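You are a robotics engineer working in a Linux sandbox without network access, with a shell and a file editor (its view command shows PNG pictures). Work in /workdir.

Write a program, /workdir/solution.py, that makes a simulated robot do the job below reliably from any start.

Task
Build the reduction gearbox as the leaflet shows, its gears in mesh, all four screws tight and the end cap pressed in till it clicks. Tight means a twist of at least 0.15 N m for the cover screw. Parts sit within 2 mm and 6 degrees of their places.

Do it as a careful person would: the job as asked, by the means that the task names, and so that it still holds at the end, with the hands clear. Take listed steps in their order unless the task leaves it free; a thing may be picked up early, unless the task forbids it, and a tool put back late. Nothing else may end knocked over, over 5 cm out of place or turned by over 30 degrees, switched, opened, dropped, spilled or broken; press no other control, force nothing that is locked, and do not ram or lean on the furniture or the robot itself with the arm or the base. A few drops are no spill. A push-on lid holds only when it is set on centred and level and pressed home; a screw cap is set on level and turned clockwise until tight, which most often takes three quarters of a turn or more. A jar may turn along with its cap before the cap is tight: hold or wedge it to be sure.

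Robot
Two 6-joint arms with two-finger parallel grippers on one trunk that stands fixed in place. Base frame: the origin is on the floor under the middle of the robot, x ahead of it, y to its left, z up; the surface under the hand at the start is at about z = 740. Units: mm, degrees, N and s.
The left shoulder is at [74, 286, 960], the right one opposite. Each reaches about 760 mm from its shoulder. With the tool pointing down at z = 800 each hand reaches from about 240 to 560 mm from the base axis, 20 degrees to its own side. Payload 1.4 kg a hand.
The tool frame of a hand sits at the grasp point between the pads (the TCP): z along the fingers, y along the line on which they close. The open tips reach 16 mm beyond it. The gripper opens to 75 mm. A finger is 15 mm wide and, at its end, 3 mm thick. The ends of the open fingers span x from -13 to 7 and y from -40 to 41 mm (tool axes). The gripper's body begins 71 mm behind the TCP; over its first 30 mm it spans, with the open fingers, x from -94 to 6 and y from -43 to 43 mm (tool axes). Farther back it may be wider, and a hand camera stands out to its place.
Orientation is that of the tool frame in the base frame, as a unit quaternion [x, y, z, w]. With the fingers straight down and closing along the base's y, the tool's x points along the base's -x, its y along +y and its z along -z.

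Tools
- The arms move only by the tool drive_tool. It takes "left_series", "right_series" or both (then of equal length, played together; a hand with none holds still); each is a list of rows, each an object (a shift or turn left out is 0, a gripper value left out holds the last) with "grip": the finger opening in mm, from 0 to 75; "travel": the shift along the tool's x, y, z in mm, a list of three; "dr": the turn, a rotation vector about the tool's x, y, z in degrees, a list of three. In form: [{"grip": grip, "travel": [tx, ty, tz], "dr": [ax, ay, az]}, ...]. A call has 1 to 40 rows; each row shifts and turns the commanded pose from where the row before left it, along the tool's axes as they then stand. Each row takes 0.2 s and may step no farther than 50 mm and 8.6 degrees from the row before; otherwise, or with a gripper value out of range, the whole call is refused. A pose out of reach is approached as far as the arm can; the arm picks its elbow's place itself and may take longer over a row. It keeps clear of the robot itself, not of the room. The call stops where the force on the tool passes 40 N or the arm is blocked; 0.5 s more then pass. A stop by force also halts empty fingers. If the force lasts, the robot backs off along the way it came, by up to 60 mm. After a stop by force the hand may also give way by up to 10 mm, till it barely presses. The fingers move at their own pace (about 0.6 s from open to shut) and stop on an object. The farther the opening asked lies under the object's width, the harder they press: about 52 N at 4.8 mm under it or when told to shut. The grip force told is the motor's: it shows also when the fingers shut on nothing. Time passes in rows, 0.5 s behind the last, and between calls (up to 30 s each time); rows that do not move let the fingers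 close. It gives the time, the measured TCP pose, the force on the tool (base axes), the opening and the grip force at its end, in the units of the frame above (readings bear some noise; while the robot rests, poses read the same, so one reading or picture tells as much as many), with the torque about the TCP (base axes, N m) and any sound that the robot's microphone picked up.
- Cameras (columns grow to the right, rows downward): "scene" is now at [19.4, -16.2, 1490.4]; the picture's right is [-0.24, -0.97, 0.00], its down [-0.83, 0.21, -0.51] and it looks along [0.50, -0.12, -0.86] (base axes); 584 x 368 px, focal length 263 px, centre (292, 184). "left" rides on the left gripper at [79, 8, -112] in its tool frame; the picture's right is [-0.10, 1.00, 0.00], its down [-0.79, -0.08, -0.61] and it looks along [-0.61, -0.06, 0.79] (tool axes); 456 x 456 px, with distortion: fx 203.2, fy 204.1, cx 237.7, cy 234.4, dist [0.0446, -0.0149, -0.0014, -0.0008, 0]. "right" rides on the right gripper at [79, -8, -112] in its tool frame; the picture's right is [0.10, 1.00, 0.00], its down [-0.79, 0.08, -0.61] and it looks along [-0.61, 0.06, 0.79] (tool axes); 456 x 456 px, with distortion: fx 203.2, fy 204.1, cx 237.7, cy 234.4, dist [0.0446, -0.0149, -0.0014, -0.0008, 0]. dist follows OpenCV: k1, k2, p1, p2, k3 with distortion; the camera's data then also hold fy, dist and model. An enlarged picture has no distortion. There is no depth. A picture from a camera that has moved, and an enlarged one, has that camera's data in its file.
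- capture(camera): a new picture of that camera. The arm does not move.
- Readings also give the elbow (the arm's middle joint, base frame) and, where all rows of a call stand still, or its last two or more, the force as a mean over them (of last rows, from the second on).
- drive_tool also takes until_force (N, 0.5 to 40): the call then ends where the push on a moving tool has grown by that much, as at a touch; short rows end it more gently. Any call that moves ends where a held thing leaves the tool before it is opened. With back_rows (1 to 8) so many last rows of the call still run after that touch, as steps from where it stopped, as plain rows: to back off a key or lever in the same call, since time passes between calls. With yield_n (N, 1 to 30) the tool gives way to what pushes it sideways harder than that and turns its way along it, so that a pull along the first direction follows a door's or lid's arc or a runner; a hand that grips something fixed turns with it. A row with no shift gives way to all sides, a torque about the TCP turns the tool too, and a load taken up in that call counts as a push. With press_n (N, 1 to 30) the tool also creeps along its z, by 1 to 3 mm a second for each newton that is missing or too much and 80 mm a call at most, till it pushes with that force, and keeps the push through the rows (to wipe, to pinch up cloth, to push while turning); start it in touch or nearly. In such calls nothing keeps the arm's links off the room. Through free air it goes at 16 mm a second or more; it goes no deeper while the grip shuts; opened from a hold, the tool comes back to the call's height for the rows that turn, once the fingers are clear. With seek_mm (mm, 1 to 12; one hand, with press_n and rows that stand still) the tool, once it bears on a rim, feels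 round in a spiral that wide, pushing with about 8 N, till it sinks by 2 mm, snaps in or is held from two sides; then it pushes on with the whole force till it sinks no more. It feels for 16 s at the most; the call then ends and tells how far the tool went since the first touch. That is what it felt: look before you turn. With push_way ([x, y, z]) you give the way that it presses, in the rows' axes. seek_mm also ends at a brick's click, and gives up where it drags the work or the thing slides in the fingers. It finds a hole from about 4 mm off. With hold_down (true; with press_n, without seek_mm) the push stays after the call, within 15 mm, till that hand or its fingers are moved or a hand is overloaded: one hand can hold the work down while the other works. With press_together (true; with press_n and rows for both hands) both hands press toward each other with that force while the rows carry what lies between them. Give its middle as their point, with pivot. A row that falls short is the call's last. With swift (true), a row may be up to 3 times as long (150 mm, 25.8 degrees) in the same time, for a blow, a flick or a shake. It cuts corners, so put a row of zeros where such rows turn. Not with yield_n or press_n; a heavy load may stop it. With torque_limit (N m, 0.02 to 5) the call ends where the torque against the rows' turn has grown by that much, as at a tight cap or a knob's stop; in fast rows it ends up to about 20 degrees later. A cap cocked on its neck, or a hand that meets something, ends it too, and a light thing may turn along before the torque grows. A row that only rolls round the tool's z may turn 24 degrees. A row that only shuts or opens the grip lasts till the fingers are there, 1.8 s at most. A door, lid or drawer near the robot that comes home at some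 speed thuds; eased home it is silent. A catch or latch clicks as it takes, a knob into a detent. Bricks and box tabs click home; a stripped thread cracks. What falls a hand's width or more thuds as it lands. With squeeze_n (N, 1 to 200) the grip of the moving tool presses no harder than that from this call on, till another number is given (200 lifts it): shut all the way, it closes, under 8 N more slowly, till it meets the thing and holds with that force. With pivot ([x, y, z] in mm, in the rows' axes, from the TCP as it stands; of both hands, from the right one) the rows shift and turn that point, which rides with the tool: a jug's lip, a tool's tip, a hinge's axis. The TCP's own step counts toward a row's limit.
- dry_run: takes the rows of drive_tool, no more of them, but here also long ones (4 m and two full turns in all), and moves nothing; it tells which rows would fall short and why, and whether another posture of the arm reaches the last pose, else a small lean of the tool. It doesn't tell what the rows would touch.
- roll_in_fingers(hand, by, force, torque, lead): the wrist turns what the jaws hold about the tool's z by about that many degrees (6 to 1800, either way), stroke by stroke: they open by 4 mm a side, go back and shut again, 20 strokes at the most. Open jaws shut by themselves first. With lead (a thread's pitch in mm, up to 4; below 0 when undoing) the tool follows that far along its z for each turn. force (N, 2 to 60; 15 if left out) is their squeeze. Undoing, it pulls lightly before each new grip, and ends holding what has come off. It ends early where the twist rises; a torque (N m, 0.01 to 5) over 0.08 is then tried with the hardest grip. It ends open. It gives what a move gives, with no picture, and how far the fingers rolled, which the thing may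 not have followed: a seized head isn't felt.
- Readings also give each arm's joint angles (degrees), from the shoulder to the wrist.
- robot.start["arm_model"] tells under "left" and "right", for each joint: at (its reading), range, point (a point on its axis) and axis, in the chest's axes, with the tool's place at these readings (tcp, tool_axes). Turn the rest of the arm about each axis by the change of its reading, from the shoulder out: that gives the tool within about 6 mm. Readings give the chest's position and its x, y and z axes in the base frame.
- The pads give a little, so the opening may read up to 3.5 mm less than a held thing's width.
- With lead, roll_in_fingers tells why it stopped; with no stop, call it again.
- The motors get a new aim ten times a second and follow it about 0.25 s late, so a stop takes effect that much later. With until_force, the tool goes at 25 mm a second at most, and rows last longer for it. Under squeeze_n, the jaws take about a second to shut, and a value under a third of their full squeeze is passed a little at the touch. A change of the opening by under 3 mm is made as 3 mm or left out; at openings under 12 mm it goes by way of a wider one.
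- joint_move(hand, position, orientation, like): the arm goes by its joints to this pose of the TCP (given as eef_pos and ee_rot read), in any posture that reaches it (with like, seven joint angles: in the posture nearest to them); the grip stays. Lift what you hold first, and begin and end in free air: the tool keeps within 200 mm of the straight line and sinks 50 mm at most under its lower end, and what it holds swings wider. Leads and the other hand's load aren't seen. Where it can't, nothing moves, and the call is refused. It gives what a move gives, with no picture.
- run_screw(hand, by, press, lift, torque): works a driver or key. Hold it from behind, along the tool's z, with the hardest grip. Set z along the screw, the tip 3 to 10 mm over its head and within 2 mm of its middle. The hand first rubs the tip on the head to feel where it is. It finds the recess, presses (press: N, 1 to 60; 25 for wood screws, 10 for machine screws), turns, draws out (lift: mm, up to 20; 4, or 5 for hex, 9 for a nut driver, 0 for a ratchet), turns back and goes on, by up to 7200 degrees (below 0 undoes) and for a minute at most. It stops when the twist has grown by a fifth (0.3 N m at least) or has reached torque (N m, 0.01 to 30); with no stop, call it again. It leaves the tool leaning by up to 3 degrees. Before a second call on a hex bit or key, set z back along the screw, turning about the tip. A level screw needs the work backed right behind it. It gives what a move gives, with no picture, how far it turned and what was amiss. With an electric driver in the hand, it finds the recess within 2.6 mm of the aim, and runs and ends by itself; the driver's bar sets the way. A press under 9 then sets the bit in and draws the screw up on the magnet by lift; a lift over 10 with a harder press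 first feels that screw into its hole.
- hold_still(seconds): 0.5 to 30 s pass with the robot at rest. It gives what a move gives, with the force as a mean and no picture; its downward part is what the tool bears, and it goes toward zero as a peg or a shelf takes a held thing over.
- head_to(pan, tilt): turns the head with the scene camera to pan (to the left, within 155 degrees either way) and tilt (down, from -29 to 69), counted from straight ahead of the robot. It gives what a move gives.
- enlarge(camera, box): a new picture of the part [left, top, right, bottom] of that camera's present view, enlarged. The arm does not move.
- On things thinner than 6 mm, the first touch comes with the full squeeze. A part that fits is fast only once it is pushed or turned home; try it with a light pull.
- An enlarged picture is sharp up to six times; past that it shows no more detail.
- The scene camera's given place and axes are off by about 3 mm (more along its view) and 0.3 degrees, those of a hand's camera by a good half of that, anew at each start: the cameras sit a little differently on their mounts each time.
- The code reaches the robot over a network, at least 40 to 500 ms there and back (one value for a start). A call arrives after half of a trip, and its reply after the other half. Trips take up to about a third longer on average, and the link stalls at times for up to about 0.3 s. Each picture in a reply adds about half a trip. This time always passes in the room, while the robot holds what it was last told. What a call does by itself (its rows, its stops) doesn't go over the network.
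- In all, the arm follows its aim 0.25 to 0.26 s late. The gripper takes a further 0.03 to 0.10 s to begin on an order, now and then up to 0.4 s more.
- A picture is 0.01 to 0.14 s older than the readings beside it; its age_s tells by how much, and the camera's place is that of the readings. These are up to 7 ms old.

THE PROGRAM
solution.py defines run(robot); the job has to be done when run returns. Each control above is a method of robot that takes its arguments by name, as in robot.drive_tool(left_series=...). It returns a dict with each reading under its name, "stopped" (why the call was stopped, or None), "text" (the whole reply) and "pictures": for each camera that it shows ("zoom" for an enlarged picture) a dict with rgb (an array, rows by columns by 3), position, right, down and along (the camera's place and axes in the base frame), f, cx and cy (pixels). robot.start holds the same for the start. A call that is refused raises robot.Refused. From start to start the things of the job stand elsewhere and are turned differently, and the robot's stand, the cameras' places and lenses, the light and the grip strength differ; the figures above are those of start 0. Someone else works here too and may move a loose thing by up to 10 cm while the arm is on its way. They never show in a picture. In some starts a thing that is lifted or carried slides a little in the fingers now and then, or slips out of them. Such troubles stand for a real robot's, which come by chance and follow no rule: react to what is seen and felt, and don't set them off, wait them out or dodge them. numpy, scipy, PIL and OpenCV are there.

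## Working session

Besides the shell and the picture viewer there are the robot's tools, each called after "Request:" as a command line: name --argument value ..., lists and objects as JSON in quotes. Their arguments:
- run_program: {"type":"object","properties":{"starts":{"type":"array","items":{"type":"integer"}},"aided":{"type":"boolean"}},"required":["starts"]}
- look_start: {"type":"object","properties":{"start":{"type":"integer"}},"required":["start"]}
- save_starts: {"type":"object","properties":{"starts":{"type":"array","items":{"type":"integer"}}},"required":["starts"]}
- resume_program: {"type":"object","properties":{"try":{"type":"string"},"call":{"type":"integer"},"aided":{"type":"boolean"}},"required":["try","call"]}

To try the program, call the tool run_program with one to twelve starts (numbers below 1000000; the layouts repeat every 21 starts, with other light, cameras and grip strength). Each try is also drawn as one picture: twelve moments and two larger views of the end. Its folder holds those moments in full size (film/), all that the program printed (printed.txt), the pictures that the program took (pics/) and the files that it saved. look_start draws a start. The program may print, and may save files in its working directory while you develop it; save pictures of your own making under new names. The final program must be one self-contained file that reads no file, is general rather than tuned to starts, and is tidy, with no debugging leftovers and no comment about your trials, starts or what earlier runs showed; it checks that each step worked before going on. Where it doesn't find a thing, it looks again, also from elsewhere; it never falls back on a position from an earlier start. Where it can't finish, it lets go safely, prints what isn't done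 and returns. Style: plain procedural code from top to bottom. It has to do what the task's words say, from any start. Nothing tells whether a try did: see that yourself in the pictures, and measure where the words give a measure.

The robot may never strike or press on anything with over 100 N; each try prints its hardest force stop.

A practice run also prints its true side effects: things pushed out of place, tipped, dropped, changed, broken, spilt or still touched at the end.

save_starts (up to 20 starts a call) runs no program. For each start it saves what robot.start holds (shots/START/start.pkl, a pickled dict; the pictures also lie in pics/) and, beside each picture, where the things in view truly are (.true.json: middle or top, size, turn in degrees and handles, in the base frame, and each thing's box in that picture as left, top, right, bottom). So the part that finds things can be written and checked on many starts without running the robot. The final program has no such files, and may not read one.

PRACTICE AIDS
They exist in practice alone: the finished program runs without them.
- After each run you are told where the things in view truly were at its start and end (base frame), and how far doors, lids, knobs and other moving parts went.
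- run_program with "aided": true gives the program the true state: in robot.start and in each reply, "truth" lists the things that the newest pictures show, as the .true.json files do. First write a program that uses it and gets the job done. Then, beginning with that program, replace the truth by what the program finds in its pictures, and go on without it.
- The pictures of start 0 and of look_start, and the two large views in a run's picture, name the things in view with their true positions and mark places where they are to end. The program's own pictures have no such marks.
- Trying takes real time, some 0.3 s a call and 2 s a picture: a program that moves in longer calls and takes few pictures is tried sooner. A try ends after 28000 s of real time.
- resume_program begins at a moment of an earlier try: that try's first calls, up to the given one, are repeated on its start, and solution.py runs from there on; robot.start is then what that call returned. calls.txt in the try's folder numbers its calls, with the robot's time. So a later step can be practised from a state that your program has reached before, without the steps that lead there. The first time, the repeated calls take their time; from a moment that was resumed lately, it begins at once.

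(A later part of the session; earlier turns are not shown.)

Request:
run_program --starts '[126,127,130,133,135,137,139,140,141,146,129,144]'

```text
start 126: the program ran to its end; ended at 513 s after 243 calls; force stops 0; side effects: none; picture: runs/042_start126/film.png
truly, at the start (base frame, mm): gearbox housing middle [469.0, -63.0, 769.0], turned 88.0 degrees; sealed bearing middle [578.0, -189.0, 744.0], turned 119.0 degrees; sealed bearing middle [444.0, 195.0, 744.0], turned 5.0 degrees; sealed bearing middle [559.0, 20.0, 744.0], turned 156.0 degrees; sealed bearing middle [376.0, -101.0, 744.0], turned -180.0 degrees; sealed bearing middle [343.0, 103.0, 744.0], turned -141.0 degrees; output shaft middle [454.0, 106.0, 780.0], turned 137.0 degrees; cluster gear shaft middle [637.0, -114.0, 768.0], turned 160.0 degrees; input pinion shaft middle [340.0, 192.0, 780.0], turned -163.0 degrees; gearbox cover middle [607.0, -382.0, 749.0], turned 105.0 degrees; end cap middle [376.0, -244.0, 746.0], turned -134.0 degrees; cover screw middle [461.0, -305.0, 745.0], turned 116.0 degrees; cover screw middle [493.0, -376.0, 745.0], turned 0.0 degrees; cover screw middle [377.0, -423.0, 745.0], turned 1.0 degrees; cover screw middle [591.0, -543.0, 745.0], turned -170.0 degrees; red hex key middle [490.0, -490.0, 796.0], turned -90.0 degrees
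truly, at the end (base frame, mm): gearbox housing middle [410.0, -42.0, 769.0], turned 87.0 degrees; sealed bearing middle [444.0, 195.0, 744.0], turned 5.0 degrees; sealed bearing middle [410.0, -42.0, 751.0], turned 139.0 degrees; sealed bearing middle [667.0, 161.0, 744.0], turned 147.0 degrees; sealed bearing middle [374.0, -555.0, 744.0], turned 135.0 degrees; sealed bearing middle [408.0, -87.0, 751.0], turned -159.0 degrees; output shaft middle [412.0, 3.0, 788.0], turned 133.0 degrees; cluster gear shaft middle [633.0, -101.0, 765.0], turned 177.0 degrees; input pinion shaft middle [340.0, 192.0, 780.0], turned -163.0 degrees; gearbox cover middle [607.0, -382.0, 749.0], turned 105.0 degrees; end cap middle [376.0, -244.0, 746.0], turned -134.0 degrees; cover screw middle [461.0, -305.0, 745.0], turned 116.0 degrees; cover screw middle [493.0, -376.0, 745.0], turned 0.0 degrees; cover screw middle [377.0, -423.0, 745.0], turned 1.0 degrees; cover screw middle [591.0, -543.0, 745.0], turned -170.0 degrees; red hex key middle [490.0, -490.0, 796.0], turned -90.0 degrees
Stopped because the cluster can't be grasped where it lies. Not done: cluster gear, input pinion, cover, cover bearing, cover bearing, cover bearing, screw, screw, screw, screw, end cap.

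start 127: the program ran to its end; ended at 1631 s after 813 calls; force stops 0; side effects: none; picture: runs/042_start127/film.png
truly, at the start (base frame, mm): gearbox housing middle [508.0, 82.0, 769.0], turned -174.0 degrees; sealed bearing middle [603.0, 249.0, 744.0], turned 80.0 degrees; sealed bearing middle [422.0, 367.0, 744.0], turned -84.0 degrees; sealed bearing middle [516.0, 473.0, 744.0], turned 164.0 degrees; sealed bearing middle [386.0, 456.0, 744.0], turned -108.0 degrees; sealed bearing middle [358.0, 30.0, 744.0], turned 119.0 degrees; sealed bearing middle [717.0, 406.0, 744.0], turned 84.0 degrees; output shaft middle [509.0, 219.0, 780.0], turned -52.0 degrees; cluster gear shaft middle [393.0, 277.0, 768.0], turned -42.0 degrees; input pinion shaft middle [545.0, 445.0, 783.0], turned -141.0 degrees; gearbox cover middle [571.0, -267.0, 749.0], turned 102.0 degrees; end cap middle [539.0, -51.0, 746.0], turned 22.0 degrees; cover screw middle [318.0, -56.0, 745.0], turned 84.0 degrees; cover screw middle [350.0, -178.0, 756.0], turned -90.0 degrees; cover screw middle [350.0, -222.0, 756.0], turned -90.0 degrees; cover screw middle [292.0, -214.0, 745.0], turned -104.0 degrees
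truly, at the end (base frame, mm): gearbox housing middle [420.0, 99.0, 769.0], turned 156.0 degrees; sealed bearing middle [419.0, 99.0, 751.0], turned 58.0 degrees; sealed bearing middle [461.0, 80.0, 751.0], turned -122.0 degrees; sealed bearing middle [420.0, 99.0, 800.0], turned 121.0 degrees; sealed bearing middle [379.0, 118.0, 800.0], turned -167.0 degrees; sealed bearing middle [379.0, 118.0, 751.0], turned 170.0 degrees; sealed bearing middle [461.0, 80.0, 800.0], turned 53.0 degrees; output shaft middle [379.0, 118.0, 788.0], turned -58.0 degrees; cluster gear shaft middle [419.0, 99.0, 776.0], turned -66.0 degrees; input pinion shaft middle [461.0, 80.0, 788.0], turned 180.0 degrees; gearbox cover middle [420.0, 99.0, 799.0], turned 156.0 degrees; end cap middle [420.0, 99.0, 810.0], turned 42.0 degrees; cover screw middle [361.0, 164.0, 794.0], turned 65.0 degrees

start 130: the program ran to its end; ended at 1577 s after 817 calls; force stops 0; side effects: none; picture: runs/042_start130/film.png
truly, at the start (base frame, mm): gearbox housing middle [503.0, -191.0, 769.0], turned 61.0 degrees; sealed bearing middle [422.0, -50.0, 744.0], turned -154.0 degrees; sealed bearing middle [445.0, 302.0, 744.0], turned -17.0 degrees; sealed bearing middle [477.0, -2.0, 744.0], turned -77.0 degrees; sealed bearing middle [284.0, -109.0, 744.0], turned 106.0 degrees; sealed bearing middle [363.0, -17.0, 744.0], turned -48.0 degrees; sealed bearing middle [287.0, 157.0, 744.0], turned 0.0 degrees; output shaft middle [504.0, 208.0, 780.0], turned 140.0 degrees; cluster gear shaft middle [381.0, 205.0, 768.0], turned 63.0 degrees; input pinion shaft middle [400.0, 124.0, 780.0], turned 121.0 degrees; gearbox cover middle [571.0, -392.0, 749.0], turned -3.0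 degrees; end cap middle [539.0, -1.0, 746.0], turned -127.0 degrees; cover screw middle [387.0, -106.0, 745.0], turned 0.0 degrees; cover screw middle [347.0, -187.0, 745.0], turned 73.0 degrees; cover screw middle [323.0, -379.0, 745.0], turned -79.0 degrees; cover screw middle [444.0, -380.0, 745.0], turned -71.0 degrees
truly, at the end (base frame, mm): gearbox housing middle [417.0, -150.0, 769.0], turned 15.0 degrees; sealed bearing middle [373.0, -161.0, 751.0], turned 175.0 degrees; sealed bearing middle [460.0, -138.0, 800.0], turned -64.0 degrees; sealed bearing middle [373.0, -161.0, 800.0], turned -82.0 degrees; sealed bearing middle [460.0, -138.0, 751.0], turned -80.0 degrees; sealed bearing middle [417.0, -149.0, 800.0], turned -51.0 degrees; output shaft middle [373.0, -161.0, 788.0], turned 93.0 degrees; cluster gear shaft middle [416.0, -149.0, 776.0], turned 28.0 degrees; input pinion shaft middle [460.0, -138.0, 788.0], turned 90.0 degrees; gearbox cover middle [417.0, -150.0, 799.0], turned 15.0 degrees; end cap middle [417.0, -150.0, 810.0], turned -144.0 degrees; red hex key middle [440.0, -440.0, 796.0], turned -90.0 degrees

start 133: the program ran to its end; ended at 1642 s after 846 calls; force stops 0; side effects: none; picture: runs/042_start133/film.png
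truly, at the start (base frame, mm): gearbox housing middle [486.0, -152.0, 769.0], turned -103.0 degrees; sealed bearing middle [370.0, -7.0, 744.0], turned -110.0 degrees; sealed bearing middle [502.0, 108.0, 744.0], turned 61.0 degrees; sealed bearing middle [312.0, 62.0, 744.0], turned -163.0 degrees; sealed bearing middle [332.0, -83.0, 744.0], turned 28.0 degrees; sealed bearing middle [312.0, 237.0, 744.0], turned 97.0 degrees; sealed bearing middle [452.0, 269.0, 744.0], turned 116.0 degrees; output shaft middle [405.0, 86.0, 780.0], turned -178.0 degrees; cluster gear shaft middle [352.0, -96.0, 768.0], turned -64.0 degrees; input pinion shaft middle [584.0, 204.0, 780.0], turned -177.0 degrees; gearbox cover middle [554.0, -372.0, 749.0], turned 102.0 degrees; end cap middle [654.0, -175.0, 746.0], turned 133.0 degrees; cover screw middle [443.0, -300.0, 745.0], turned -74.0 degrees; cover screw middle [427.0, -343.0, 745.0], turned 79.0 degrees; cover screw middle [460.0, -419.0, 745.0], turned -43.0 degrees; cover screw middle [506.0, -535.0, 745.0], turned -97.0 degrees
truly, at the end (base frame, mm): gearbox housing middle [467.0, -64.0, 769.0], turned -74.0 degrees; sealed bearing middle [480.0, -107.0, 751.0], turned -111.0 degrees; sealed bearing middle [454.0, -21.0, 751.0], turned 25.0 degrees; sealed bearing middle [467.0, -64.0, 751.0], turned 165.0 degrees; sealed bearing middle [479.0, -107.0, 800.0], turned 24.0 degrees; sealed bearing middle [454.0, -21.0, 800.0], turned 85.0 degrees; sealed bearing middle [467.0, -64.0, 800.0], turned 69.0 degrees; output shaft middle [455.0, -21.0, 788.0], turned 166.0 degrees; cluster gear shaft middle [467.0, -64.0, 776.0], turned -57.0 degrees; gearbox cover middle [467.0, -64.0, 799.0], turned -74.0 degrees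; end cap middle [467.0, -64.0, 810.0], turned 134.0 degrees; cover screw middle [523.0, -132.0, 794.0], turned -130.0 degrees; cover screw middle [456.0, -151.0, 794.0], turned 158.0 degrees; cover screw middle [478.0, 22.0, 794.0], turned 174.0 degrees; cover screw middle [411.0, 3.0, 794.0], turned 116.0 degrees; red hex key middle [440.0, -490.0, 796.0], turned -90.0 degrees

start 135: the program ran to its end; ended at 1825 s after 927 calls; force stops 0; side effects: none; picture: runs/042_start135/film.png
truly, at the start (base frame, mm): gearbox housing middle [545.0, -88.0, 769.0], turned 89.0 degrees; sealed bearing middle [382.0, -73.0, 744.0], turned 122.0 degrees; sealed bearing middle [528.0, 218.0, 744.0], turned 93.0 degrees; sealed bearing middle [442.0, 181.0, 744.0], turned -95.0 degrees; sealed bearing middle [641.0, 328.0, 744.0], turned 106.0 degrees; sealed bearing middle [494.0, 75.0, 744.0], turned -123.0 degrees; output shaft middle [387.0, 248.0, 780.0], turned 136.0 degrees; cluster gear shaft middle [666.0, -93.0, 768.0], turned -178.0 degrees; input pinion shaft middle [432.0, 18.0, 780.0], turned -31.0 degrees; gearbox cover middle [663.0, -434.0, 749.0], turned -122.0 degrees; end cap middle [368.0, -154.0, 746.0], turned 103.0 degrees; cover screw middle [457.0, -49.0, 745.0], turned -147.0 degrees; cover screw middle [459.0, -173.0, 745.0], turned -120.0 degrees; cover screw middle [496.0, -273.0, 745.0], turned -73.0 degrees; cover screw middle [504.0, -317.0, 745.0], turned 120.0 degrees; red hex key middle [490.0, -440.0, 796.0], turned -90.0 degrees
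truly, at the end (base frame, mm): gearbox housing middle [456.0, -19.0, 769.0], turned 103.0 degrees; sealed bearing middle [445.0, 25.0, 800.0], turned -81.0 degrees; sealed bearing middle [466.0, -63.0, 800.0], turned 65.0 degrees; sealed bearing middle [456.0, -19.0, 751.0], turned -83.0 degrees; sealed bearing middle [456.0, -18.0, 800.0], turned 81.0 degrees; sealed bearing middle [445.0, 25.0, 751.0], turned -127.0 degrees; output shaft middle [445.0, 25.0, 788.0], turned 123.0 degrees; cluster gear shaft middle [456.0, -18.0, 776.0], turned -165.0 degrees; input pinion shaft middle [465.0, -63.0, 788.0], turned -47.0 degrees; gearbox cover middle [456.0, -19.0, 799.0], turned -77.0 degrees; end cap middle [456.0, -19.0, 810.0], turned 103.0 degrees; cover screw middle [471.0, 67.0, 794.0], turned -180.0 degrees

start 137: the program ran to its end; ended at 1594 s after 859 calls; force stops 0; side effects: none; picture: runs/042_start137/film.png
truly, at the start (base frame, mm): gearbox housing middle [475.0, -192.0, 769.0], turned 89.0 degrees; sealed bearing middle [296.0, -232.0, 744.0], turned 137.0 degrees; sealed bearing middle [611.0, -115.0, 744.0], turned -21.0 degrees; sealed bearing middle [316.0, 114.0, 744.0], turned 126.0 degrees; sealed bearing middle [346.0, -220.0, 744.0], turned -175.0 degrees; sealed bearing middle [625.0, -55.0, 744.0], turned -90.0 degrees; sealed bearing middle [386.0, -19.0, 744.0], turned 56.0 degrees; output shaft middle [503.0, 28.0, 779.0], turned 114.0 degrees; cluster gear shaft middle [356.0, -101.0, 768.0], turned 36.0 degrees; input pinion shaft middle [518.0, 234.0, 780.0], turned 88.0 degrees; gearbox cover middle [571.0, -444.0, 749.0], turned 79.0 degrees; end cap middle [582.0, -279.0, 746.0], turned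 -119.0 degrees; cover screw middle [612.0, -173.0, 745.0], turned 111.0 degrees; cover screw middle [350.0, -378.0, 756.0], turned -90.0 degrees; cover screw middle [379.0, -277.0, 745.0], turned 75.0 degrees; cover screw middle [291.0, -408.0, 745.0], turned 169.0 degrees
truly, at the end (base frame, mm): gearbox housing middle [396.0, -83.0, 769.0], turned 87.0 degrees; sealed bearing middle [396.0, -83.0, 751.0], turned 122.0 degrees; sealed bearing middle [394.0, -128.0, 800.0], turned -10.0 degrees; sealed bearing middle [398.0, -38.0, 751.0], turned 80.0 degrees; sealed bearing middle [394.0, -128.0, 751.0], turned -70.0 degrees; sealed bearing middle [396.0, -83.0, 800.0], turned -107.0 degrees; sealed bearing middle [399.0, -38.0, 800.0], turned 64.0 degrees; output shaft middle [399.0, -38.0, 788.0], turned 136.0 degrees; cluster gear shaft middle [396.0, -83.0, 776.0], turned 20.0 degrees; gearbox cover middle [396.0, -83.0, 799.0], turned -93.0 degrees; end cap middle [396.0, -83.0, 810.0], turned -92.0 degrees; cover screw middle [428.0, -164.0, 794.0], turned -81.0 degrees; red hex key middle [440.0, -490.0, 796.0], turned -90.0 degrees

start 139: the program ran to its end; ended at 1622 s after 821 calls; force stops 0; side effects: none; picture: runs/042_start139/film.png
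truly, at the start (base frame, mm): gearbox housing middle [578.0, -44.0, 769.0], turned -85.0 degrees; sealed bearing middle [612.0, 121.0, 744.0], turned -86.0 degrees; sealed bearing middle [404.0, -10.0, 744.0], turned -134.0 degrees; sealed bearing middle [578.0, 222.0, 744.0], turned 65.0 degrees; sealed bearing middle [667.0, 24.0, 744.0], turned 20.0 degrees; sealed bearing middle [438.0, 104.0, 744.0], turned 86.0 degrees; sealed bearing middle [487.0, 232.0, 744.0], turned 169.0 degrees; output shaft middle [520.0, 313.0, 780.0], turned 150.0 degrees; cluster gear shaft middle [532.0, 130.0, 768.0], turned -23.0 degrees; input pinion shaft middle [572.0, 432.0, 780.0], turned 57.0 degrees; gearbox cover middle [643.0, -308.0, 749.0], turned 77.0 degrees; end cap middle [430.0, -122.0, 746.0], turned 96.0 degrees; cover screw middle [465.0, -202.0, 745.0], turned 61.0 degrees; cover screw middle [374.0, -285.0, 745.0], turned -117.0 degrees; cover screw middle [418.0, -455.0, 745.0], turned 66.0 degrees; cover screw middle [404.0, -365.0, 745.0], turned -18.0 degrees
truly, at the end (base frame, mm): gearbox housing middle [470.0, -26.0, 769.0], turned -87.0 degrees; sealed bearing middle [468.0, 19.0, 800.0], turned -159.0 degrees; sealed bearing middle [471.0, -71.0, 800.0], turned 10.0 degrees; sealed bearing middle [471.0, -71.0, 751.0], turned 117.0 degrees; output shaft middle [468.0, 20.0, 788.0], turned 122.0 degrees; cluster gear shaft middle [470.0, -25.0, 776.0], turned -65.0 degrees; input pinion shaft middle [471.0, -71.0, 788.0], turned -5.0 degrees; gearbox cover middle [469.0, -26.0, 799.0], turned -87.0 degrees; end cap middle [469.0, -26.0, 810.0], turned 99.0 degrees

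start 140: the program ran to its end; ended at 1521 s after 743 calls; force stops 0; side effects: none; picture: runs/042_start140/film.png
truly, at the start (base frame, mm): gearbox housing middle [380.0, 93.0, 769.0], turned -89.0 degrees; sealed bearing middle [548.0, 143.0, 744.0], turned -40.0 degrees; sealed bearing middle [486.0, 18.0, 744.0], turned 74.0 degrees; sealed bearing middle [468.0, 260.0, 744.0], turned -33.0 degrees; sealed bearing middle [485.0, 69.0, 744.0], turned -77.0 degrees; sealed bearing middle [384.0, 322.0, 744.0], turned 75.0 degrees; sealed bearing middle [604.0, 133.0, 744.0], turned 98.0 degrees; output shaft middle [427.0, 492.0, 780.0], turned -99.0 degrees; cluster gear shaft middle [694.0, 418.0, 768.0], turned -47.0 degrees; input pinion shaft middle [655.0, 193.0, 780.0], turned 80.0 degrees; gearbox cover middle [655.0, -59.0, 749.0], turned 86.0 degrees; end cap middle [559.0, -77.0, 746.0], turned 104.0 degrees; cover screw middle [480.0, -106.0, 745.0], turned 100.0 degrees; cover screw middle [349.0, -87.0, 745.0], turned -67.0 degrees; cover screw middle [330.0, -142.0, 745.0], turned -93.0 degrees; cover screw middle [532.0, -210.0, 745.0], turned 166.0 degrees
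truly, at the end (base frame, mm): gearbox housing middle [380.0, 93.0, 769.0], turned -89.0 degrees; sealed bearing middle [379.0, 138.0, 751.0], turned -52.0 degrees; sealed bearing middle [381.0, 93.0, 751.0], turned 94.0 degrees; sealed bearing middle [382.0, 48.0, 800.0], turned -76.0 degrees; sealed bearing middle [382.0, 48.0, 751.0], turned -89.0 degrees; sealed bearing middle [380.0, 138.0, 800.0], turned 50.0 degrees; sealed bearing middle [381.0, 93.0, 800.0], turned 83.0 degrees; output shaft middle [379.0, 138.0, 788.0], turned -153.0 degrees; input pinion shaft middle [381.0, 48.0, 788.0], turned 55.0 degrees; gearbox cover middle [381.0, 93.0, 799.0], turned 91.0 degrees; end cap middle [381.0, 93.0, 810.0], turned 123.0 degrees; cover screw middle [414.0, 174.0, 794.0], turned -179.0 degrees; cover screw middle [417.0, 14.0, 794.0], turned -170.0 degrees; cover screw middle [347.0, 12.0, 794.0], turned -172.0 degrees; cover screw middle [344.0, 172.0, 794.0], turned -151.0 degrees

start 141: the program ran to its end; ended at 719 s after 330 calls; force stops 0; side effects: none; picture: runs/042_start141/film.png
truly, at the start (base frame, mm): gearbox housing middle [492.0, -133.0, 769.0], turned -141.0 degrees; sealed bearing middle [543.0, 46.0, 744.0], turned 93.0 degrees; sealed bearing middle [412.0, 130.0, 744.0], turned 179.0 degrees; sealed bearing middle [526.0, 286.0, 744.0], turned 8.0 degrees; sealed bearing middle [700.0, 113.0, 744.0], turned 107.0 degrees; sealed bearing middle [597.0, 25.0, 744.0], turned -114.0 degrees; sealed bearing middle [491.0, 45.0, 744.0], turned 28.0 degrees; output shaft middle [503.0, 141.0, 780.0], turned -34.0 degrees; cluster gear shaft middle [653.0, -53.0, 768.0], turned 167.0 degrees; input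 pinion shaft middle [740.0, 232.0, 780.0], turned -36.0 degrees; gearbox cover middle [700.0, -443.0, 749.0], turned -176.0 degrees; end cap middle [582.0, -296.0, 746.0], turned 113.0 degrees; cover screw middle [735.0, -246.0, 745.0], turned 140.0 degrees; cover screw middle [450.0, -328.0, 756.0], turned -90.0 degrees; cover screw middle [471.0, -389.0, 745.0], turned -49.0 degrees; cover screw middle [469.0, -498.0, 745.0], turned -176.0 degrees
truly, at the end (base frame, mm): gearbox housing middle [443.0, -74.0, 769.0], turned -95.0 degrees; sealed bearing middle [443.0, -74.0, 751.0], turned 63.0 degrees; sealed bearing middle [412.0, 130.0, 744.0], turned 179.0 degrees; sealed bearing middle [526.0, 286.0, 744.0], turned 8.0 degrees; sealed bearing middle [700.0, 113.0, 744.0], turned 107.0 degrees; sealed bearing middle [447.0, -29.0, 751.0], turned -103.0 degrees; sealed bearing middle [439.0, -119.0, 751.0], turned 99.0 degrees; output shaft middle [447.0, -29.0, 788.0], turned -53.0 degrees; cluster gear shaft middle [444.0, -74.0, 776.0], turned 163.0 degrees; input pinion shaft middle [439.0, -119.0, 788.0], turned -88.0 degrees; gearbox cover middle [700.0, -443.0, 749.0], turned -176.0 degrees; end cap middle [582.0, -296.0, 746.0], turned 113.0 degrees; cover screw middle [450.0, -328.0, 756.0], turned -90.0 degrees; cover screw middle [471.0, -389.0, 745.0], turned -49.0 degrees; cover screw middle [469.0, -498.0, 745.0], turned -176.0 degrees
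Stopped because the cover can't be grasped where it lies. Not done: cover, cover bearing, cover bearing, cover bearing, screw, screw, screw, screw, end cap.

start 146: the program ran to its end; ended at 1261 s after 704 calls; force stops 0; side effects: none; picture: runs/042_start146/film.png
truly, at the start (base frame, mm): gearbox housing middle [379.0, -152.0, 769.0], turned -111.0 degrees; sealed bearing middle [348.0, 111.0, 744.0], turned 156.0 degrees; sealed bearing middle [671.0, 73.0, 744.0], turned -46.0 degrees; sealed bearing middle [433.0, 93.0, 744.0], turned 163.0 degrees; sealed bearing middle [459.0, 337.0, 744.0], turned 17.0 degrees; sealed bearing middle [502.0, -36.0, 744.0], turned -141.0 degrees; sealed bearing middle [409.0, 15.0, 744.0], turned -36.0 degrees; output shaft middle [359.0, 251.0, 780.0], turned 112.0 degrees; cluster gear shaft middle [507.0, 136.0, 768.0], turned -79.0 degrees; input pinion shaft middle [561.0, -77.0, 780.0], turned -50.0 degrees; gearbox cover middle [602.0, -384.0, 749.0], turned -72.0 degrees; end cap middle [514.0, -166.0, 746.0], turned 15.0 degrees; cover screw middle [643.0, -224.0, 745.0], turned -96.0 degrees; cover screw middle [439.0, -390.0, 745.0], turned -100.0 degrees; cover screw middle [400.0, -372.0, 756.0], turned -90.0 degrees; cover screw middle [356.0, -460.0, 745.0], turned 179.0 degrees
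truly, at the end (base frame, mm): gearbox housing middle [379.0, -152.0, 769.0], turned -111.0 degrees; sealed bearing middle [363.0, -194.0, 800.0], turned 121.0 degrees; sealed bearing middle [395.0, -110.0, 751.0], turned 139.0 degrees; sealed bearing middle [395.0, -110.0, 800.0], turned -32.0 degrees; sealed bearing middle [379.0, -152.0, 751.0], turned -179.0 degrees; sealed bearing middle [363.0, -194.0, 751.0], turned -29.0 degrees; output shaft middle [396.0, -110.0, 788.0], turned 74.0 degrees; cluster gear shaft middle [379.0, -152.0, 776.0], turned -97.0 degrees; input pinion shaft middle [363.0, -194.0, 788.0], turned -57.0 degrees; gearbox cover middle [379.0, -152.0, 799.0], turned 69.0 degrees; end cap middle [379.0, -152.0, 810.0], turned 24.0 degrees; cover screw middle [440.0, -90.0, 794.0], turned -100.0 degrees; red hex key middle [490.0, -440.0, 796.0], turned -90.0 degrees

start 129: the program ran to its end; ended at 252 s after 119 calls; force stops 0; side effects: none; picture: runs/042_start129/film.png
truly, at the start (base frame, mm): gearbox housing middle [465.0, -74.0, 769.0], turned -94.0 degrees; sealed bearing middle [370.0, -38.0, 744.0], turned -49.0 degrees; sealed bearing middle [420.0, 315.0, 744.0], turned 73.0 degrees; sealed bearing middle [645.0, 58.0, 744.0], turned -135.0 degrees; sealed bearing middle [623.0, 133.0, 744.0], turned -173.0 degrees; sealed bearing middle [601.0, -25.0, 744.0], turned 70.0 degrees; sealed bearing middle [423.0, 124.0, 744.0], turned -90.0 degrees; output shaft middle [334.0, 142.0, 780.0], turned -138.0 degrees; cluster gear shaft middle [457.0, 236.0, 768.0], turned 45.0 degrees; input pinion shaft middle [365.0, 312.0, 780.0], turned 8.0 degrees; gearbox cover middle [580.0, -307.0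, 749.0], turned 110.0 degrees; end cap middle [339.0, -229.0, 746.0], turned -67.0 degrees; cover screw middle [361.0, -111.0, 745.0], turned -76.0 degrees; cover screw middle [304.0, -156.0, 745.0], turned 133.0 degrees; cover screw middle [467.0, -344.0, 745.0], turned -147.0 degrees; cover screw middle [382.0, -514.0, 745.0], turned -2.0 degrees
truly, at the end (base frame, mm): gearbox housing middle [465.0, -74.0, 769.0], turned -94.0 degrees; sealed bearing middle [461.0, -119.0, 751.0], turned 21.0 degrees; sealed bearing middle [420.0, 315.0, 744.0], turned 73.0 degrees; sealed bearing middle [645.0, 58.0, 744.0], turned -135.0 degrees; sealed bearing middle [623.0, 133.0, 744.0], turned -173.0 degrees; sealed bearing middle [466.0, -71.0, 756.0], turned 53.0 degrees; sealed bearing middle [423.0, 124.0, 744.0], turned -90.0 degrees; output shaft middle [334.0, 142.0, 780.0], turned -138.0 degrees; cluster gear shaft middle [457.0, 236.0, 768.0], turned 45.0 degrees; input pinion shaft middle [365.0, 312.0, 780.0], turned 8.0 degrees; gearbox cover middle [580.0, -307.0, 749.0], turned 110.0 degrees; end cap middle [339.0, -229.0, 746.0], turned -67.0 degrees; cover screw middle [361.0, -111.0, 745.0], turned -76.0 degrees; cover screw middle [304.0, -156.0, 745.0], turned 133.0 degrees; cover screw middle [467.0, -344.0, 745.0], turned -147.0 degrees; cover screw middle [382.0, -514.0, 745.0], turned -2.0 degrees
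Stopped because the bearing can't be grasped where it lies. Not done: floor bearing, floor bearing, output shaft, cluster gear, input pinion, cover, cover bearing, cover bearing, cover bearing, screw, screw, screw, screw, end cap.

start 144: the program ran to its end; ended at 1756 s after 829 calls; force stops 0; side effects: none; picture: runs/042_start144/film.png
truly, at the start (base frame, mm): gearbox housing middle [359.0, -50.0, 769.0], turned 128.0 degrees; sealed bearing middle [465.0, 222.0, 744.0], turned -69.0 degrees; sealed bearing middle [299.0, 315.0, 744.0], turned -117.0 degrees; sealed bearing middle [295.0, 384.0, 744.0], turned -148.0 degrees; sealed bearing middle [378.0, 386.0, 744.0], turned 60.0 degrees; sealed bearing middle [384.0, 148.0, 744.0], turned 145.0 degrees; sealed bearing middle [642.0, 399.0, 744.0], turned 16.0 degrees; output shaft middle [381.0, 244.0, 780.0], turned -155.0 degrees; cluster gear shaft middle [634.0, 268.0, 768.0], turned -78.0 degrees; input pinion shaft middle [445.0, 470.0, 780.0], turned 155.0 degrees; gearbox cover middle [611.0, -375.0, 749.0], turned 95.0 degrees; end cap middle [526.0, -17.0, 746.0], turned -105.0 degrees; cover screw middle [530.0, -82.0, 745.0], turned -116.0 degrees; cover screw middle [471.0, -219.0, 745.0], turned -135.0 degrees; cover screw middle [350.0, -272.0, 756.0], turned -90.0 degrees; cover screw middle [594.0, -236.0, 745.0], turned 118.0 degrees
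truly, at the end (base frame, mm): gearbox housing middle [359.0, -50.0, 769.0], turned 128.0 degrees; sealed bearing middle [359.0, -49.0, 751.0], turned -104.0 degrees; sealed bearing middle [331.0, -14.0, 751.0], turned -168.0 degrees; sealed bearing middle [359.0, -50.0, 800.0], turned 128.0 degrees; sealed bearing middle [386.0, -85.0, 800.0], turned -15.0 degrees; sealed bearing middle [387.0, -85.0, 751.0], turned 120.0 degrees; sealed bearing middle [331.0, -14.0, 800.0], turned -54.0 degrees; output shaft middle [331.0, -14.0, 788.0], turned 174.0 degrees; cluster gear shaft middle [359.0, -49.0, 776.0], turned -137.0 degrees; input pinion shaft middle [386.0, -85.0, 788.0], turned 105.0 degrees; gearbox cover middle [359.0, -50.0, 799.0], turned -52.0 degrees; end cap middle [359.0, -50.0, 810.0], turned -99.0 degrees; cover screw middle [436.0, -91.0, 794.0], turned 27.0 degrees; cover screw middle [338.0, 35.0, 794.0], turned -167.0 degrees; cover screw middle [282.0, -8.0, 794.0], turned 75.0 degrees; red hex key middle [440.0, -340.0, 796.0], turned -90.0 degrees
```

```bash
cd /workdir; for s in 126 127 130 133 135 137 139 140 141 146 129 144; do echo "== $s"; grep -E "TROUBLE|END|SHORT|Traceback" runs/042_start$s/log.txt | sed "s/'require', //; s/, 'f'.*//" | cut -c1-170 | uniq -f2 | head -12; done
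```

```text
== 126
[54 129s]    SHORT [-27.   7.  -1.] at [433. -59. 779.] 1 clock: 129.3 left_eef_pos: [87.7, 553.6, 1003.5] left_ee_rot: [-0.67, 0.742, -0.024, -0.022] left_contact_force:
[55 131s]    SHORT [-31.   9.  -2.] at [420. -55. 779.] 1 clock: 130.6 left_eef_pos: [87.7, 553.6, 1003.5] left_ee_rot: [-0.67, 0.742, -0.024, -0.022] left_contact_force:
[56 132s]    SHORT [-39.  10.  -2.] at [411. -51. 779.] 1 clock: 131.8 left_eef_pos: [87.6, 553.6, 1003.5] left_ee_rot: [-0.67, 0.742, -0.024, -0.022] left_contact_force:
[57 133s]    SHORT [-44.  10.  -1.] at [399. -46. 779.] 1 clock: 133.1 left_eef_pos: [87.6, 553.6, 1003.5] left_ee_rot: [-0.67, 0.742, -0.024, -0.022] left_contact_force:
[58 134s]    SHORT [-38.   5.  -1.] at [377. -38. 779.] 1 clock: 134.3 left_eef_pos: [87.7, 553.6, 1003.5] left_ee_rot: [-0.67, 0.742, -0.024, -0.022] left_contact_force:
[193 380s]    SHORT [-224.   71.   -7.] at [ 645. -119.  869.] 11 clock: 379.8 left_eef_pos: [88.3, 552.6, 1004.8] left_ee_rot: [-0.671, 0.741, -0.029, -0.022] left_conta
[193 380s] TROUBLE stopped in row 4 (right hand): the held thing left the tool; the commanded pose is now the measured one < ['move', 'travel', 'insert', 'install'
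[201 388s] TROUBLE the cluster can't be grasped where it lies < ['fetch', 'install'
[243 388s] END built 4 troubles 9
== 127
[39 107s]    SHORT [-21.   7.  -1.] at [497. 122. 780.] 1 clock: 107.1 left_eef_pos: [500.7, 120.0, 782.0] left_ee_rot: [-0.044, 0.992, -0.001, 0.114] left_contact_force:
[40 108s]    SHORT [-32.  11.  -0.] at [495. 122. 779.] 1 clock: 108.4 left_eef_pos: [499.2, 119.8, 781.2] left_ee_rot: [-0.02, 0.993, -0.003, 0.113] left_contact_force: 
[41 110s]    SHORT [-43.  14.  -0.] at [494. 122. 780.] 1 clock: 109.7 left_eef_pos: [498.1, 119.8, 781.4] left_ee_rot: [0.006, 0.993, -0.007, 0.116] left_contact_force: 
[42 111s]    SHORT [-54.  17.   0.] at [492. 123. 780.] 1 clock: 110.9 left_eef_pos: [495.9, 120.4, 781.6] left_ee_rot: [0.041, 0.993, -0.008, 0.115] left_contact_force: 
[43 112s]    SHORT [-59.  23.   2.] at [483. 120. 779.] 1 clock: 112.2 left_eef_pos: [486.8, 118.3, 780.9] left_ee_rot: [0.09, 0.99, -0.016, 0.103] left_contact_force: [1
[44 114s]    SHORT [-67.  26.   3.] at [475. 121. 779.] 1 clock: 113.5 left_eef_pos: [479.4, 119.2, 781.1] left_ee_rot: [0.115, 0.988, -0.018, 0.105] left_contact_force: 
[45 115s]    SHORT [-68.  28.   6.] at [462. 125. 778.] 1 clock: 114.8 left_eef_pos: [465.6, 123.2, 779.9] left_ee_rot: [0.145, 0.985, -0.013, 0.091] left_contact_force: 
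[46 116s]    SHORT [-66.  27.   6.] at [444. 132. 778.] 1 clock: 116.2 left_eef_pos: [448.1, 129.5, 779.9] left_ee_rot: [0.179, 0.98, -0.01, 0.085] left_contact_force: [1
[47 117s]    SHORT [-64.  27.   5.] at [425. 138. 779.] 1 clock: 117.4 left_eef_pos: [429.0, 136.4, 780.8] left_ee_rot: [0.209, 0.974, -0.014, 0.083] left_contact_force: 
[243 425s] TROUBLE the cover isn't seen over the housing < ['sight', 'align', 'insert', 'install'
[374 688s] TROUBLE the bearing isn't where it was < ['locate', 'rake', 'fetch', 'install'
[808 1615s]    SHORT [-11. -13. -14.] at [409.  89. 829.] 1 clock: 1615.2 left_eef_pos: [88.6, 574.8, 999.7] left_ee_rot: [-0.67, 0.743, 0.008, 0.001] left_contact_force:
== 130
[64 120s]    SHORT [-23.  12.   1.] at [ 457. -155.  779.] 1 clock: 120.3 left_eef_pos: [89.0, 570.4, 998.5] left_ee_rot: [-0.661, 0.75, 0.002, -0.002] left_contact_force
[65 121s]    SHORT [-27.   8.   2.] at [ 451. -145.  779.] 1 clock: 121.3 left_eef_pos: [89.0, 570.4, 998.5] left_ee_rot: [-0.661, 0.75, 0.002, -0.002] left_contact_force
[66 122s]    SHORT [-31.   6.   3.] at [ 446. -136.  779.] 1 clock: 122.4 left_eef_pos: [89.0, 570.4, 998.5] left_ee_rot: [-0.661, 0.75, 0.002, -0.002] left_contact_force
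[67 124s]    SHORT [-40.   9.   4.] at [ 443. -134.  779.] 1 clock: 123.6 left_eef_pos: [89.0, 570.4, 998.5] left_ee_rot: [-0.661, 0.75, 0.002, -0.002] left_contact_force
[68 125s]    SHORT [-41.   4.   6.] at [ 432. -123.  779.] 1 clock: 124.8 left_eef_pos: [89.0, 570.4, 998.5] left_ee_rot: [-0.661, 0.75, 0.002, -0.002] left_contact_force
[69 126s]    SHORT [-51.   5.   7.] at [ 429. -120.  779.] 1 clock: 126.0 left_eef_pos: [89.0, 570.4, 998.5] left_ee_rot: [-0.661, 0.75, 0.002, -0.002] left_contact_force
[70 127s]    SHORT [-58.   4.  10.] at [ 422. -116.  779.] 1 clock: 127.2 left_eef_pos: [89.0, 570.4, 998.5] left_ee_rot: [-0.661, 0.75, 0.002, -0.002] left_contact_force
[71 128s]    SHORT [-56.  -0.  12.] at [ 404. -111.  779.] 1 clock: 128.4 left_eef_pos: [89.0, 570.4, 998.5] left_ee_rot: [-0.661, 0.75, 0.002, -0.002] left_contact_force
[72 129s]    SHORT [-60.  -3.  13.] at [ 400. -111.  778.] 1 clock: 129.4 left_eef_pos: [89.0, 570.4, 998.5] left_ee_rot: [-0.661, 0.75, 0.002, -0.002] left_contact_force
[817 1576s] END built 15 troubles 0
== 133
[29 69s]    SHORT [ 2. 29. -2.] at [ 436. -134.  776.] 1 clock: 69.3 left_eef_pos: [93.1, 571.2, 1001.0] left_ee_rot: [-0.663, 0.748, 0.001, 0.0] left_contact_force: [0.2
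[30 71s]    SHORT [ 4. 37. -3.] at [ 431. -128.  776.] 1 clock: 70.6 left_eef_pos: [93.1, 571.2, 1001.0] left_ee_rot: [-0.663, 0.748, 0.001, 0.0] left_contact_force: [-1.
[31 72s]    SHORT [ 7. 45. -2.] at [ 428. -121.  776.] 1 clock: 71.8 left_eef_pos: [93.1, 571.2, 1001.0] left_ee_rot: [-0.663, 0.748, 0.001, 0.0] left_contact_force: [0.7
[32 73s]    SHORT [ 9. 46. -2.] at [ 426. -105.  776.] 1 clock: 73.0 left_eef_pos: [93.1, 571.2, 1001.0] left_ee_rot: [-0.663, 0.748, 0.001, 0.0] left_contact_force: [-0.
[33 74s]    SHORT [11. 46. -2.] at [425. -89. 777.] 1 clock: 74.2 left_eef_pos: [93.1, 571.2, 1001.0] left_ee_rot: [-0.663, 0.748, 0.001, 0.0] left_contact_force: [0.7, 0
[34 75s]    SHORT [11. 45. -1.] at [427. -71. 777.] 1 clock: 75.4 left_eef_pos: [93.2, 571.2, 1001.0] left_ee_rot: [-0.663, 0.748, 0.001, 0.0] left_contact_force: [0.1, 0
[108 217s] TROUBLE the bearing isn't where it was < ['locate', 'pick', 'fetch', 'install'
[372 671s]    SHORT [-19.  15. -18.] at [471. -58. 816.] 1 clock: 671.3 left_eef_pos: [465.7, -45.9, 813.5] left_ee_rot: [0.352, 0.911, -0.068, 0.202] left_contact_force:
[846 1642s] END built 15 troubles 1
== 135
[72 152s]    SHORT [-22.  14.  -0.] at [502. -78. 782.] 1 clock: 151.9 left_eef_pos: [87.8, 569.4, 998.3] left_ee_rot: [-0.661, 0.75, 0.002, 0.001] left_contact_force: [-
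[73 153s]    SHORT [-33.  21.  -0.] at [498. -76. 782.] 1 clock: 153.2 left_eef_pos: [87.8, 569.4, 998.3] left_ee_rot: [-0.661, 0.75, 0.002, 0.001] left_contact_force: [-
[74 154s]    SHORT [-30.  20.   1.] at [481. -67. 782.] 1 clock: 154.5 left_eef_pos: [87.8, 569.4, 998.3] left_ee_rot: [-0.661, 0.75, 0.002, 0.001] left_contact_force: [-
[75 156s]    SHORT [-28.  20.   2.] at [466. -57. 781.] 1 clock: 155.8 left_eef_pos: [87.7, 569.4, 998.3] left_ee_rot: [-0.661, 0.75, 0.002, 0.001] left_contact_force: [-
[76 157s]    SHORT [-26.  20.   3.] at [451. -46. 781.] 1 clock: 157.1 left_eef_pos: [87.7, 569.4, 998.3] left_ee_rot: [-0.661, 0.75, 0.002, 0.001] left_contact_force: [-
[77 158s]    SHORT [-33.  24.   3.] at [445. -41. 781.] 1 clock: 158.4 left_eef_pos: [87.7, 569.4, 998.3] left_ee_rot: [-0.661, 0.75, 0.002, 0.001] left_contact_force: [-
[78 160s]    SHORT [-34.  26.   4.] at [432. -32. 781.] 1 clock: 159.8 left_eef_pos: [87.8, 569.4, 998.3] left_ee_rot: [-0.661, 0.75, 0.002, 0.001] left_contact_force: [0
[79 161s]    SHORT [-31.  24.   5.] at [416. -20. 781.] 1 clock: 161.1 left_eef_pos: [87.8, 569.4, 998.3] left_ee_rot: [-0.661, 0.75, 0.001, 0.001] left_contact_force: [-
[80 162s]    SHORT [-34.  26.   4.] at [411. -17. 781.] 1 clock: 162.2 left_eef_pos: [87.8, 569.4, 998.3] left_ee_rot: [-0.661, 0.75, 0.001, 0.001] left_contact_force: [0
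[310 565s]    SHORT [-151.  225.    1.] at [ 611. -241.  865.] 16 clock: 564.9 left_eef_pos: [94.9, 571.2, 1004.0] left_ee_rot: [-0.643, 0.765, -0.001, 0.007] left_contac
[310 565s] TROUBLE stopped in row 9 (right hand): the held thing left the tool; the commanded pose is now the measured one < ['move', 'travel', 'insert', 'install'
[927 1825s] END built 15 troubles 1
== 137
[56 109s]    SHORT [-14.  21.  -2.] at [ 438. -179.  780.] 1 clock: 109.0 left_eef_pos: [88.8, 569.6, 1001.3] left_ee_rot: [-0.663, 0.748, 0.002, 0.0] left_contact_force:
[57 110s]    SHORT [-15.  26.  -4.] at [ 429. -168.  780.] 1 clock: 110.2 left_eef_pos: [88.8, 569.7, 1001.3] left_ee_rot: [-0.663, 0.748, 0.002, 0.0] left_contact_force:
[58 111s]    SHORT [-15.  29.  -4.] at [ 420. -156.  780.] 1 clock: 111.3 left_eef_pos: [88.8, 569.7, 1001.3] left_ee_rot: [-0.663, 0.748, 0.002, 0.0] left_contact_force:
[59 112s]    SHORT [-15.  33.  -4.] at [ 411. -143.  780.] 1 clock: 112.5 left_eef_pos: [88.8, 569.6, 1001.3] left_ee_rot: [-0.663, 0.748, 0.002, 0.0] left_contact_force:
[60 114s]    SHORT [-14.  36.  -4.] at [ 401. -130.  780.] 1 clock: 113.7 left_eef_pos: [88.8, 569.6, 1001.3] left_ee_rot: [-0.663, 0.748, 0.002, 0.0] left_contact_force:
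[61 115s]    SHORT [-11.  36.  -4.] at [ 390. -114.  780.] 1 clock: 114.9 left_eef_pos: [88.8, 569.6, 1001.3] left_ee_rot: [-0.663, 0.748, 0.002, 0.0] left_contact_force:
[62 116s]    SHORT [-9. 37. -4.] at [381. -99. 780.] 1 clock: 116.1 left_eef_pos: [88.8, 569.6, 1001.3] left_ee_rot: [-0.663, 0.748, 0.002, 0.0] left_contact_force: [0.7,
[63 117s]    SHORT [-7. 41. -4.] at [372. -85. 781.] 1 clock: 117.3 left_eef_pos: [88.8, 569.6, 1001.3] left_ee_rot: [-0.663, 0.748, 0.002, 0.0] left_contact_force: [-0.4
[64 118s]    SHORT [-5. 43. -3.] at [362. -69. 781.] 1 clock: 118.5 left_eef_pos: [88.8, 569.6, 1001.3] left_ee_rot: [-0.663, 0.748, 0.002, 0.0] left_contact_force: [0.2,
[389 647s] TROUBLE the bearing isn't home < ['install'
[859 1594s] END built 15 troubles 1
== 139
[60 120s]    SHORT [-25.   1.  -5.] at [ 572. -128.  778.] 1 clock: 119.5 left_eef_pos: [90.1, 569.0, 999.3] left_ee_rot: [-0.662, 0.749, 0.002, 0.001] left_contact_force
[61 121s]    SHORT [-32.   2.  -8.] at [ 561. -127.  778.] 1 clock: 120.7 left_eef_pos: [90.1, 569.0, 999.3] left_ee_rot: [-0.662, 0.749, 0.002, 0.001] left_contact_force
[62 122s]    SHORT [-40.   3.  -9.] at [ 551. -126.  778.] 1 clock: 122.0 left_eef_pos: [90.1, 569.0, 999.3] left_ee_rot: [-0.662, 0.749, 0.002, 0.001] left_contact_force
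[63 123s]    SHORT [-47.   3. -10.] at [ 541. -124.  777.] 1 clock: 123.2 left_eef_pos: [90.1, 569.0, 999.3] left_ee_rot: [-0.662, 0.749, 0.002, 0.001] left_contact_force
[64 124s]    SHORT [-51.   2. -12.] at [ 527. -122.  777.] 1 clock: 124.5 left_eef_pos: [90.1, 569.0, 999.3] left_ee_rot: [-0.662, 0.749, 0.002, 0.001] left_contact_force
[65 126s]    SHORT [-53.   1. -12.] at [ 511. -119.  777.] 1 clock: 125.7 left_eef_pos: [90.1, 569.0, 999.3] left_ee_rot: [-0.662, 0.749, 0.002, 0.001] left_contact_force
[66 127s]    SHORT [-55.  -0. -13.] at [ 496. -116.  777.] 1 clock: 126.9 left_eef_pos: [90.1, 569.0, 999.3] left_ee_rot: [-0.662, 0.749, 0.002, 0.001] left_contact_force
[67 128s]    SHORT [-56.  -2. -13.] at [ 480. -113.  777.] 1 clock: 128.2 left_eef_pos: [90.1, 569.0, 999.3] left_ee_rot: [-0.662, 0.749, 0.002, 0.001] left_contact_force
[68 129s]    SHORT [-58.  -5. -12.] at [ 465. -111.  776.] 1 clock: 129.4 left_eef_pos: [90.1, 569.0, 999.3] left_ee_rot: [-0.662, 0.749, 0.002, 0.001] left_contact_force
[821 1622s] END built 15 troubles 0
== 140
[222 367s]    SHORT [-20.  -7. -12.] at [ 567. -127.  764.] 1 clock: 367.2 left_eef_pos: [105.0, 576.2, 1003.3] left_ee_rot: [-0.645, 0.764, -0.002, 0.026] left_contact_f
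[223 368s]    SHORT [-22.  -8. -11.] at [ 553. -130.  763.] 1 clock: 368.5 left_eef_pos: [104.9, 576.2, 1003.3] left_ee_rot: [-0.645, 0.764, -0.002, 0.026] left_contact_f
[224 370s]    SHORT [-24.  -9. -12.] at [ 542. -134.  763.] 1 clock: 369.8 left_eef_pos: [104.9, 576.2, 1003.3] left_ee_rot: [-0.645, 0.764, -0.002, 0.026] left_contact_f
[743 1521s] END built 15 troubles 0
== 141
[47 114s]    SHORT [-22.  -2.  -1.] at [420. -65. 781.] 1 clock: 114.0 left_eef_pos: [94.4, 567.7, 1004.2] left_ee_rot: [-0.687, 0.727, -0.011, 0.023] left_contact_force:
[48 115s]    SHORT [-26.  -1.  -1.] at [411. -63. 781.] 1 clock: 115.4 left_eef_pos: [94.4, 567.7, 1004.2] left_ee_rot: [-0.687, 0.727, -0.011, 0.023] left_contact_force:
[49 117s]    SHORT [-31.   0.  -0.] at [401. -61. 781.] 1 clock: 116.9 left_eef_pos: [94.4, 567.7, 1004.2] left_ee_rot: [-0.687, 0.727, -0.011, 0.023] left_contact_force:
[50 118s]    SHORT [-36.   1.  -1.] at [398. -59. 781.] 1 clock: 118.2 left_eef_pos: [94.4, 567.7, 1004.2] left_ee_rot: [-0.687, 0.727, -0.011, 0.023] left_contact_force:
[107 252s] TROUBLE the bearing isn't where it was < ['locate', 'pick', 'fetch', 'install'
[274 540s] TROUBLE the cover can't be grasped where it lies < ['fetch', 'install'
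[330 540s] END built 6 troubles 10
== 146
[704 1261s] END built 15 troubles 0
== 129
[70 129s] TROUBLE the bearing has missed its seat < ['install'
[77 136s] TROUBLE the bearing can't be grasped where it lies < ['fetch', 'install'
[119 136s] END built 1 troubles 9
== 144
[829 1756s] END built 15 troubles 0
```

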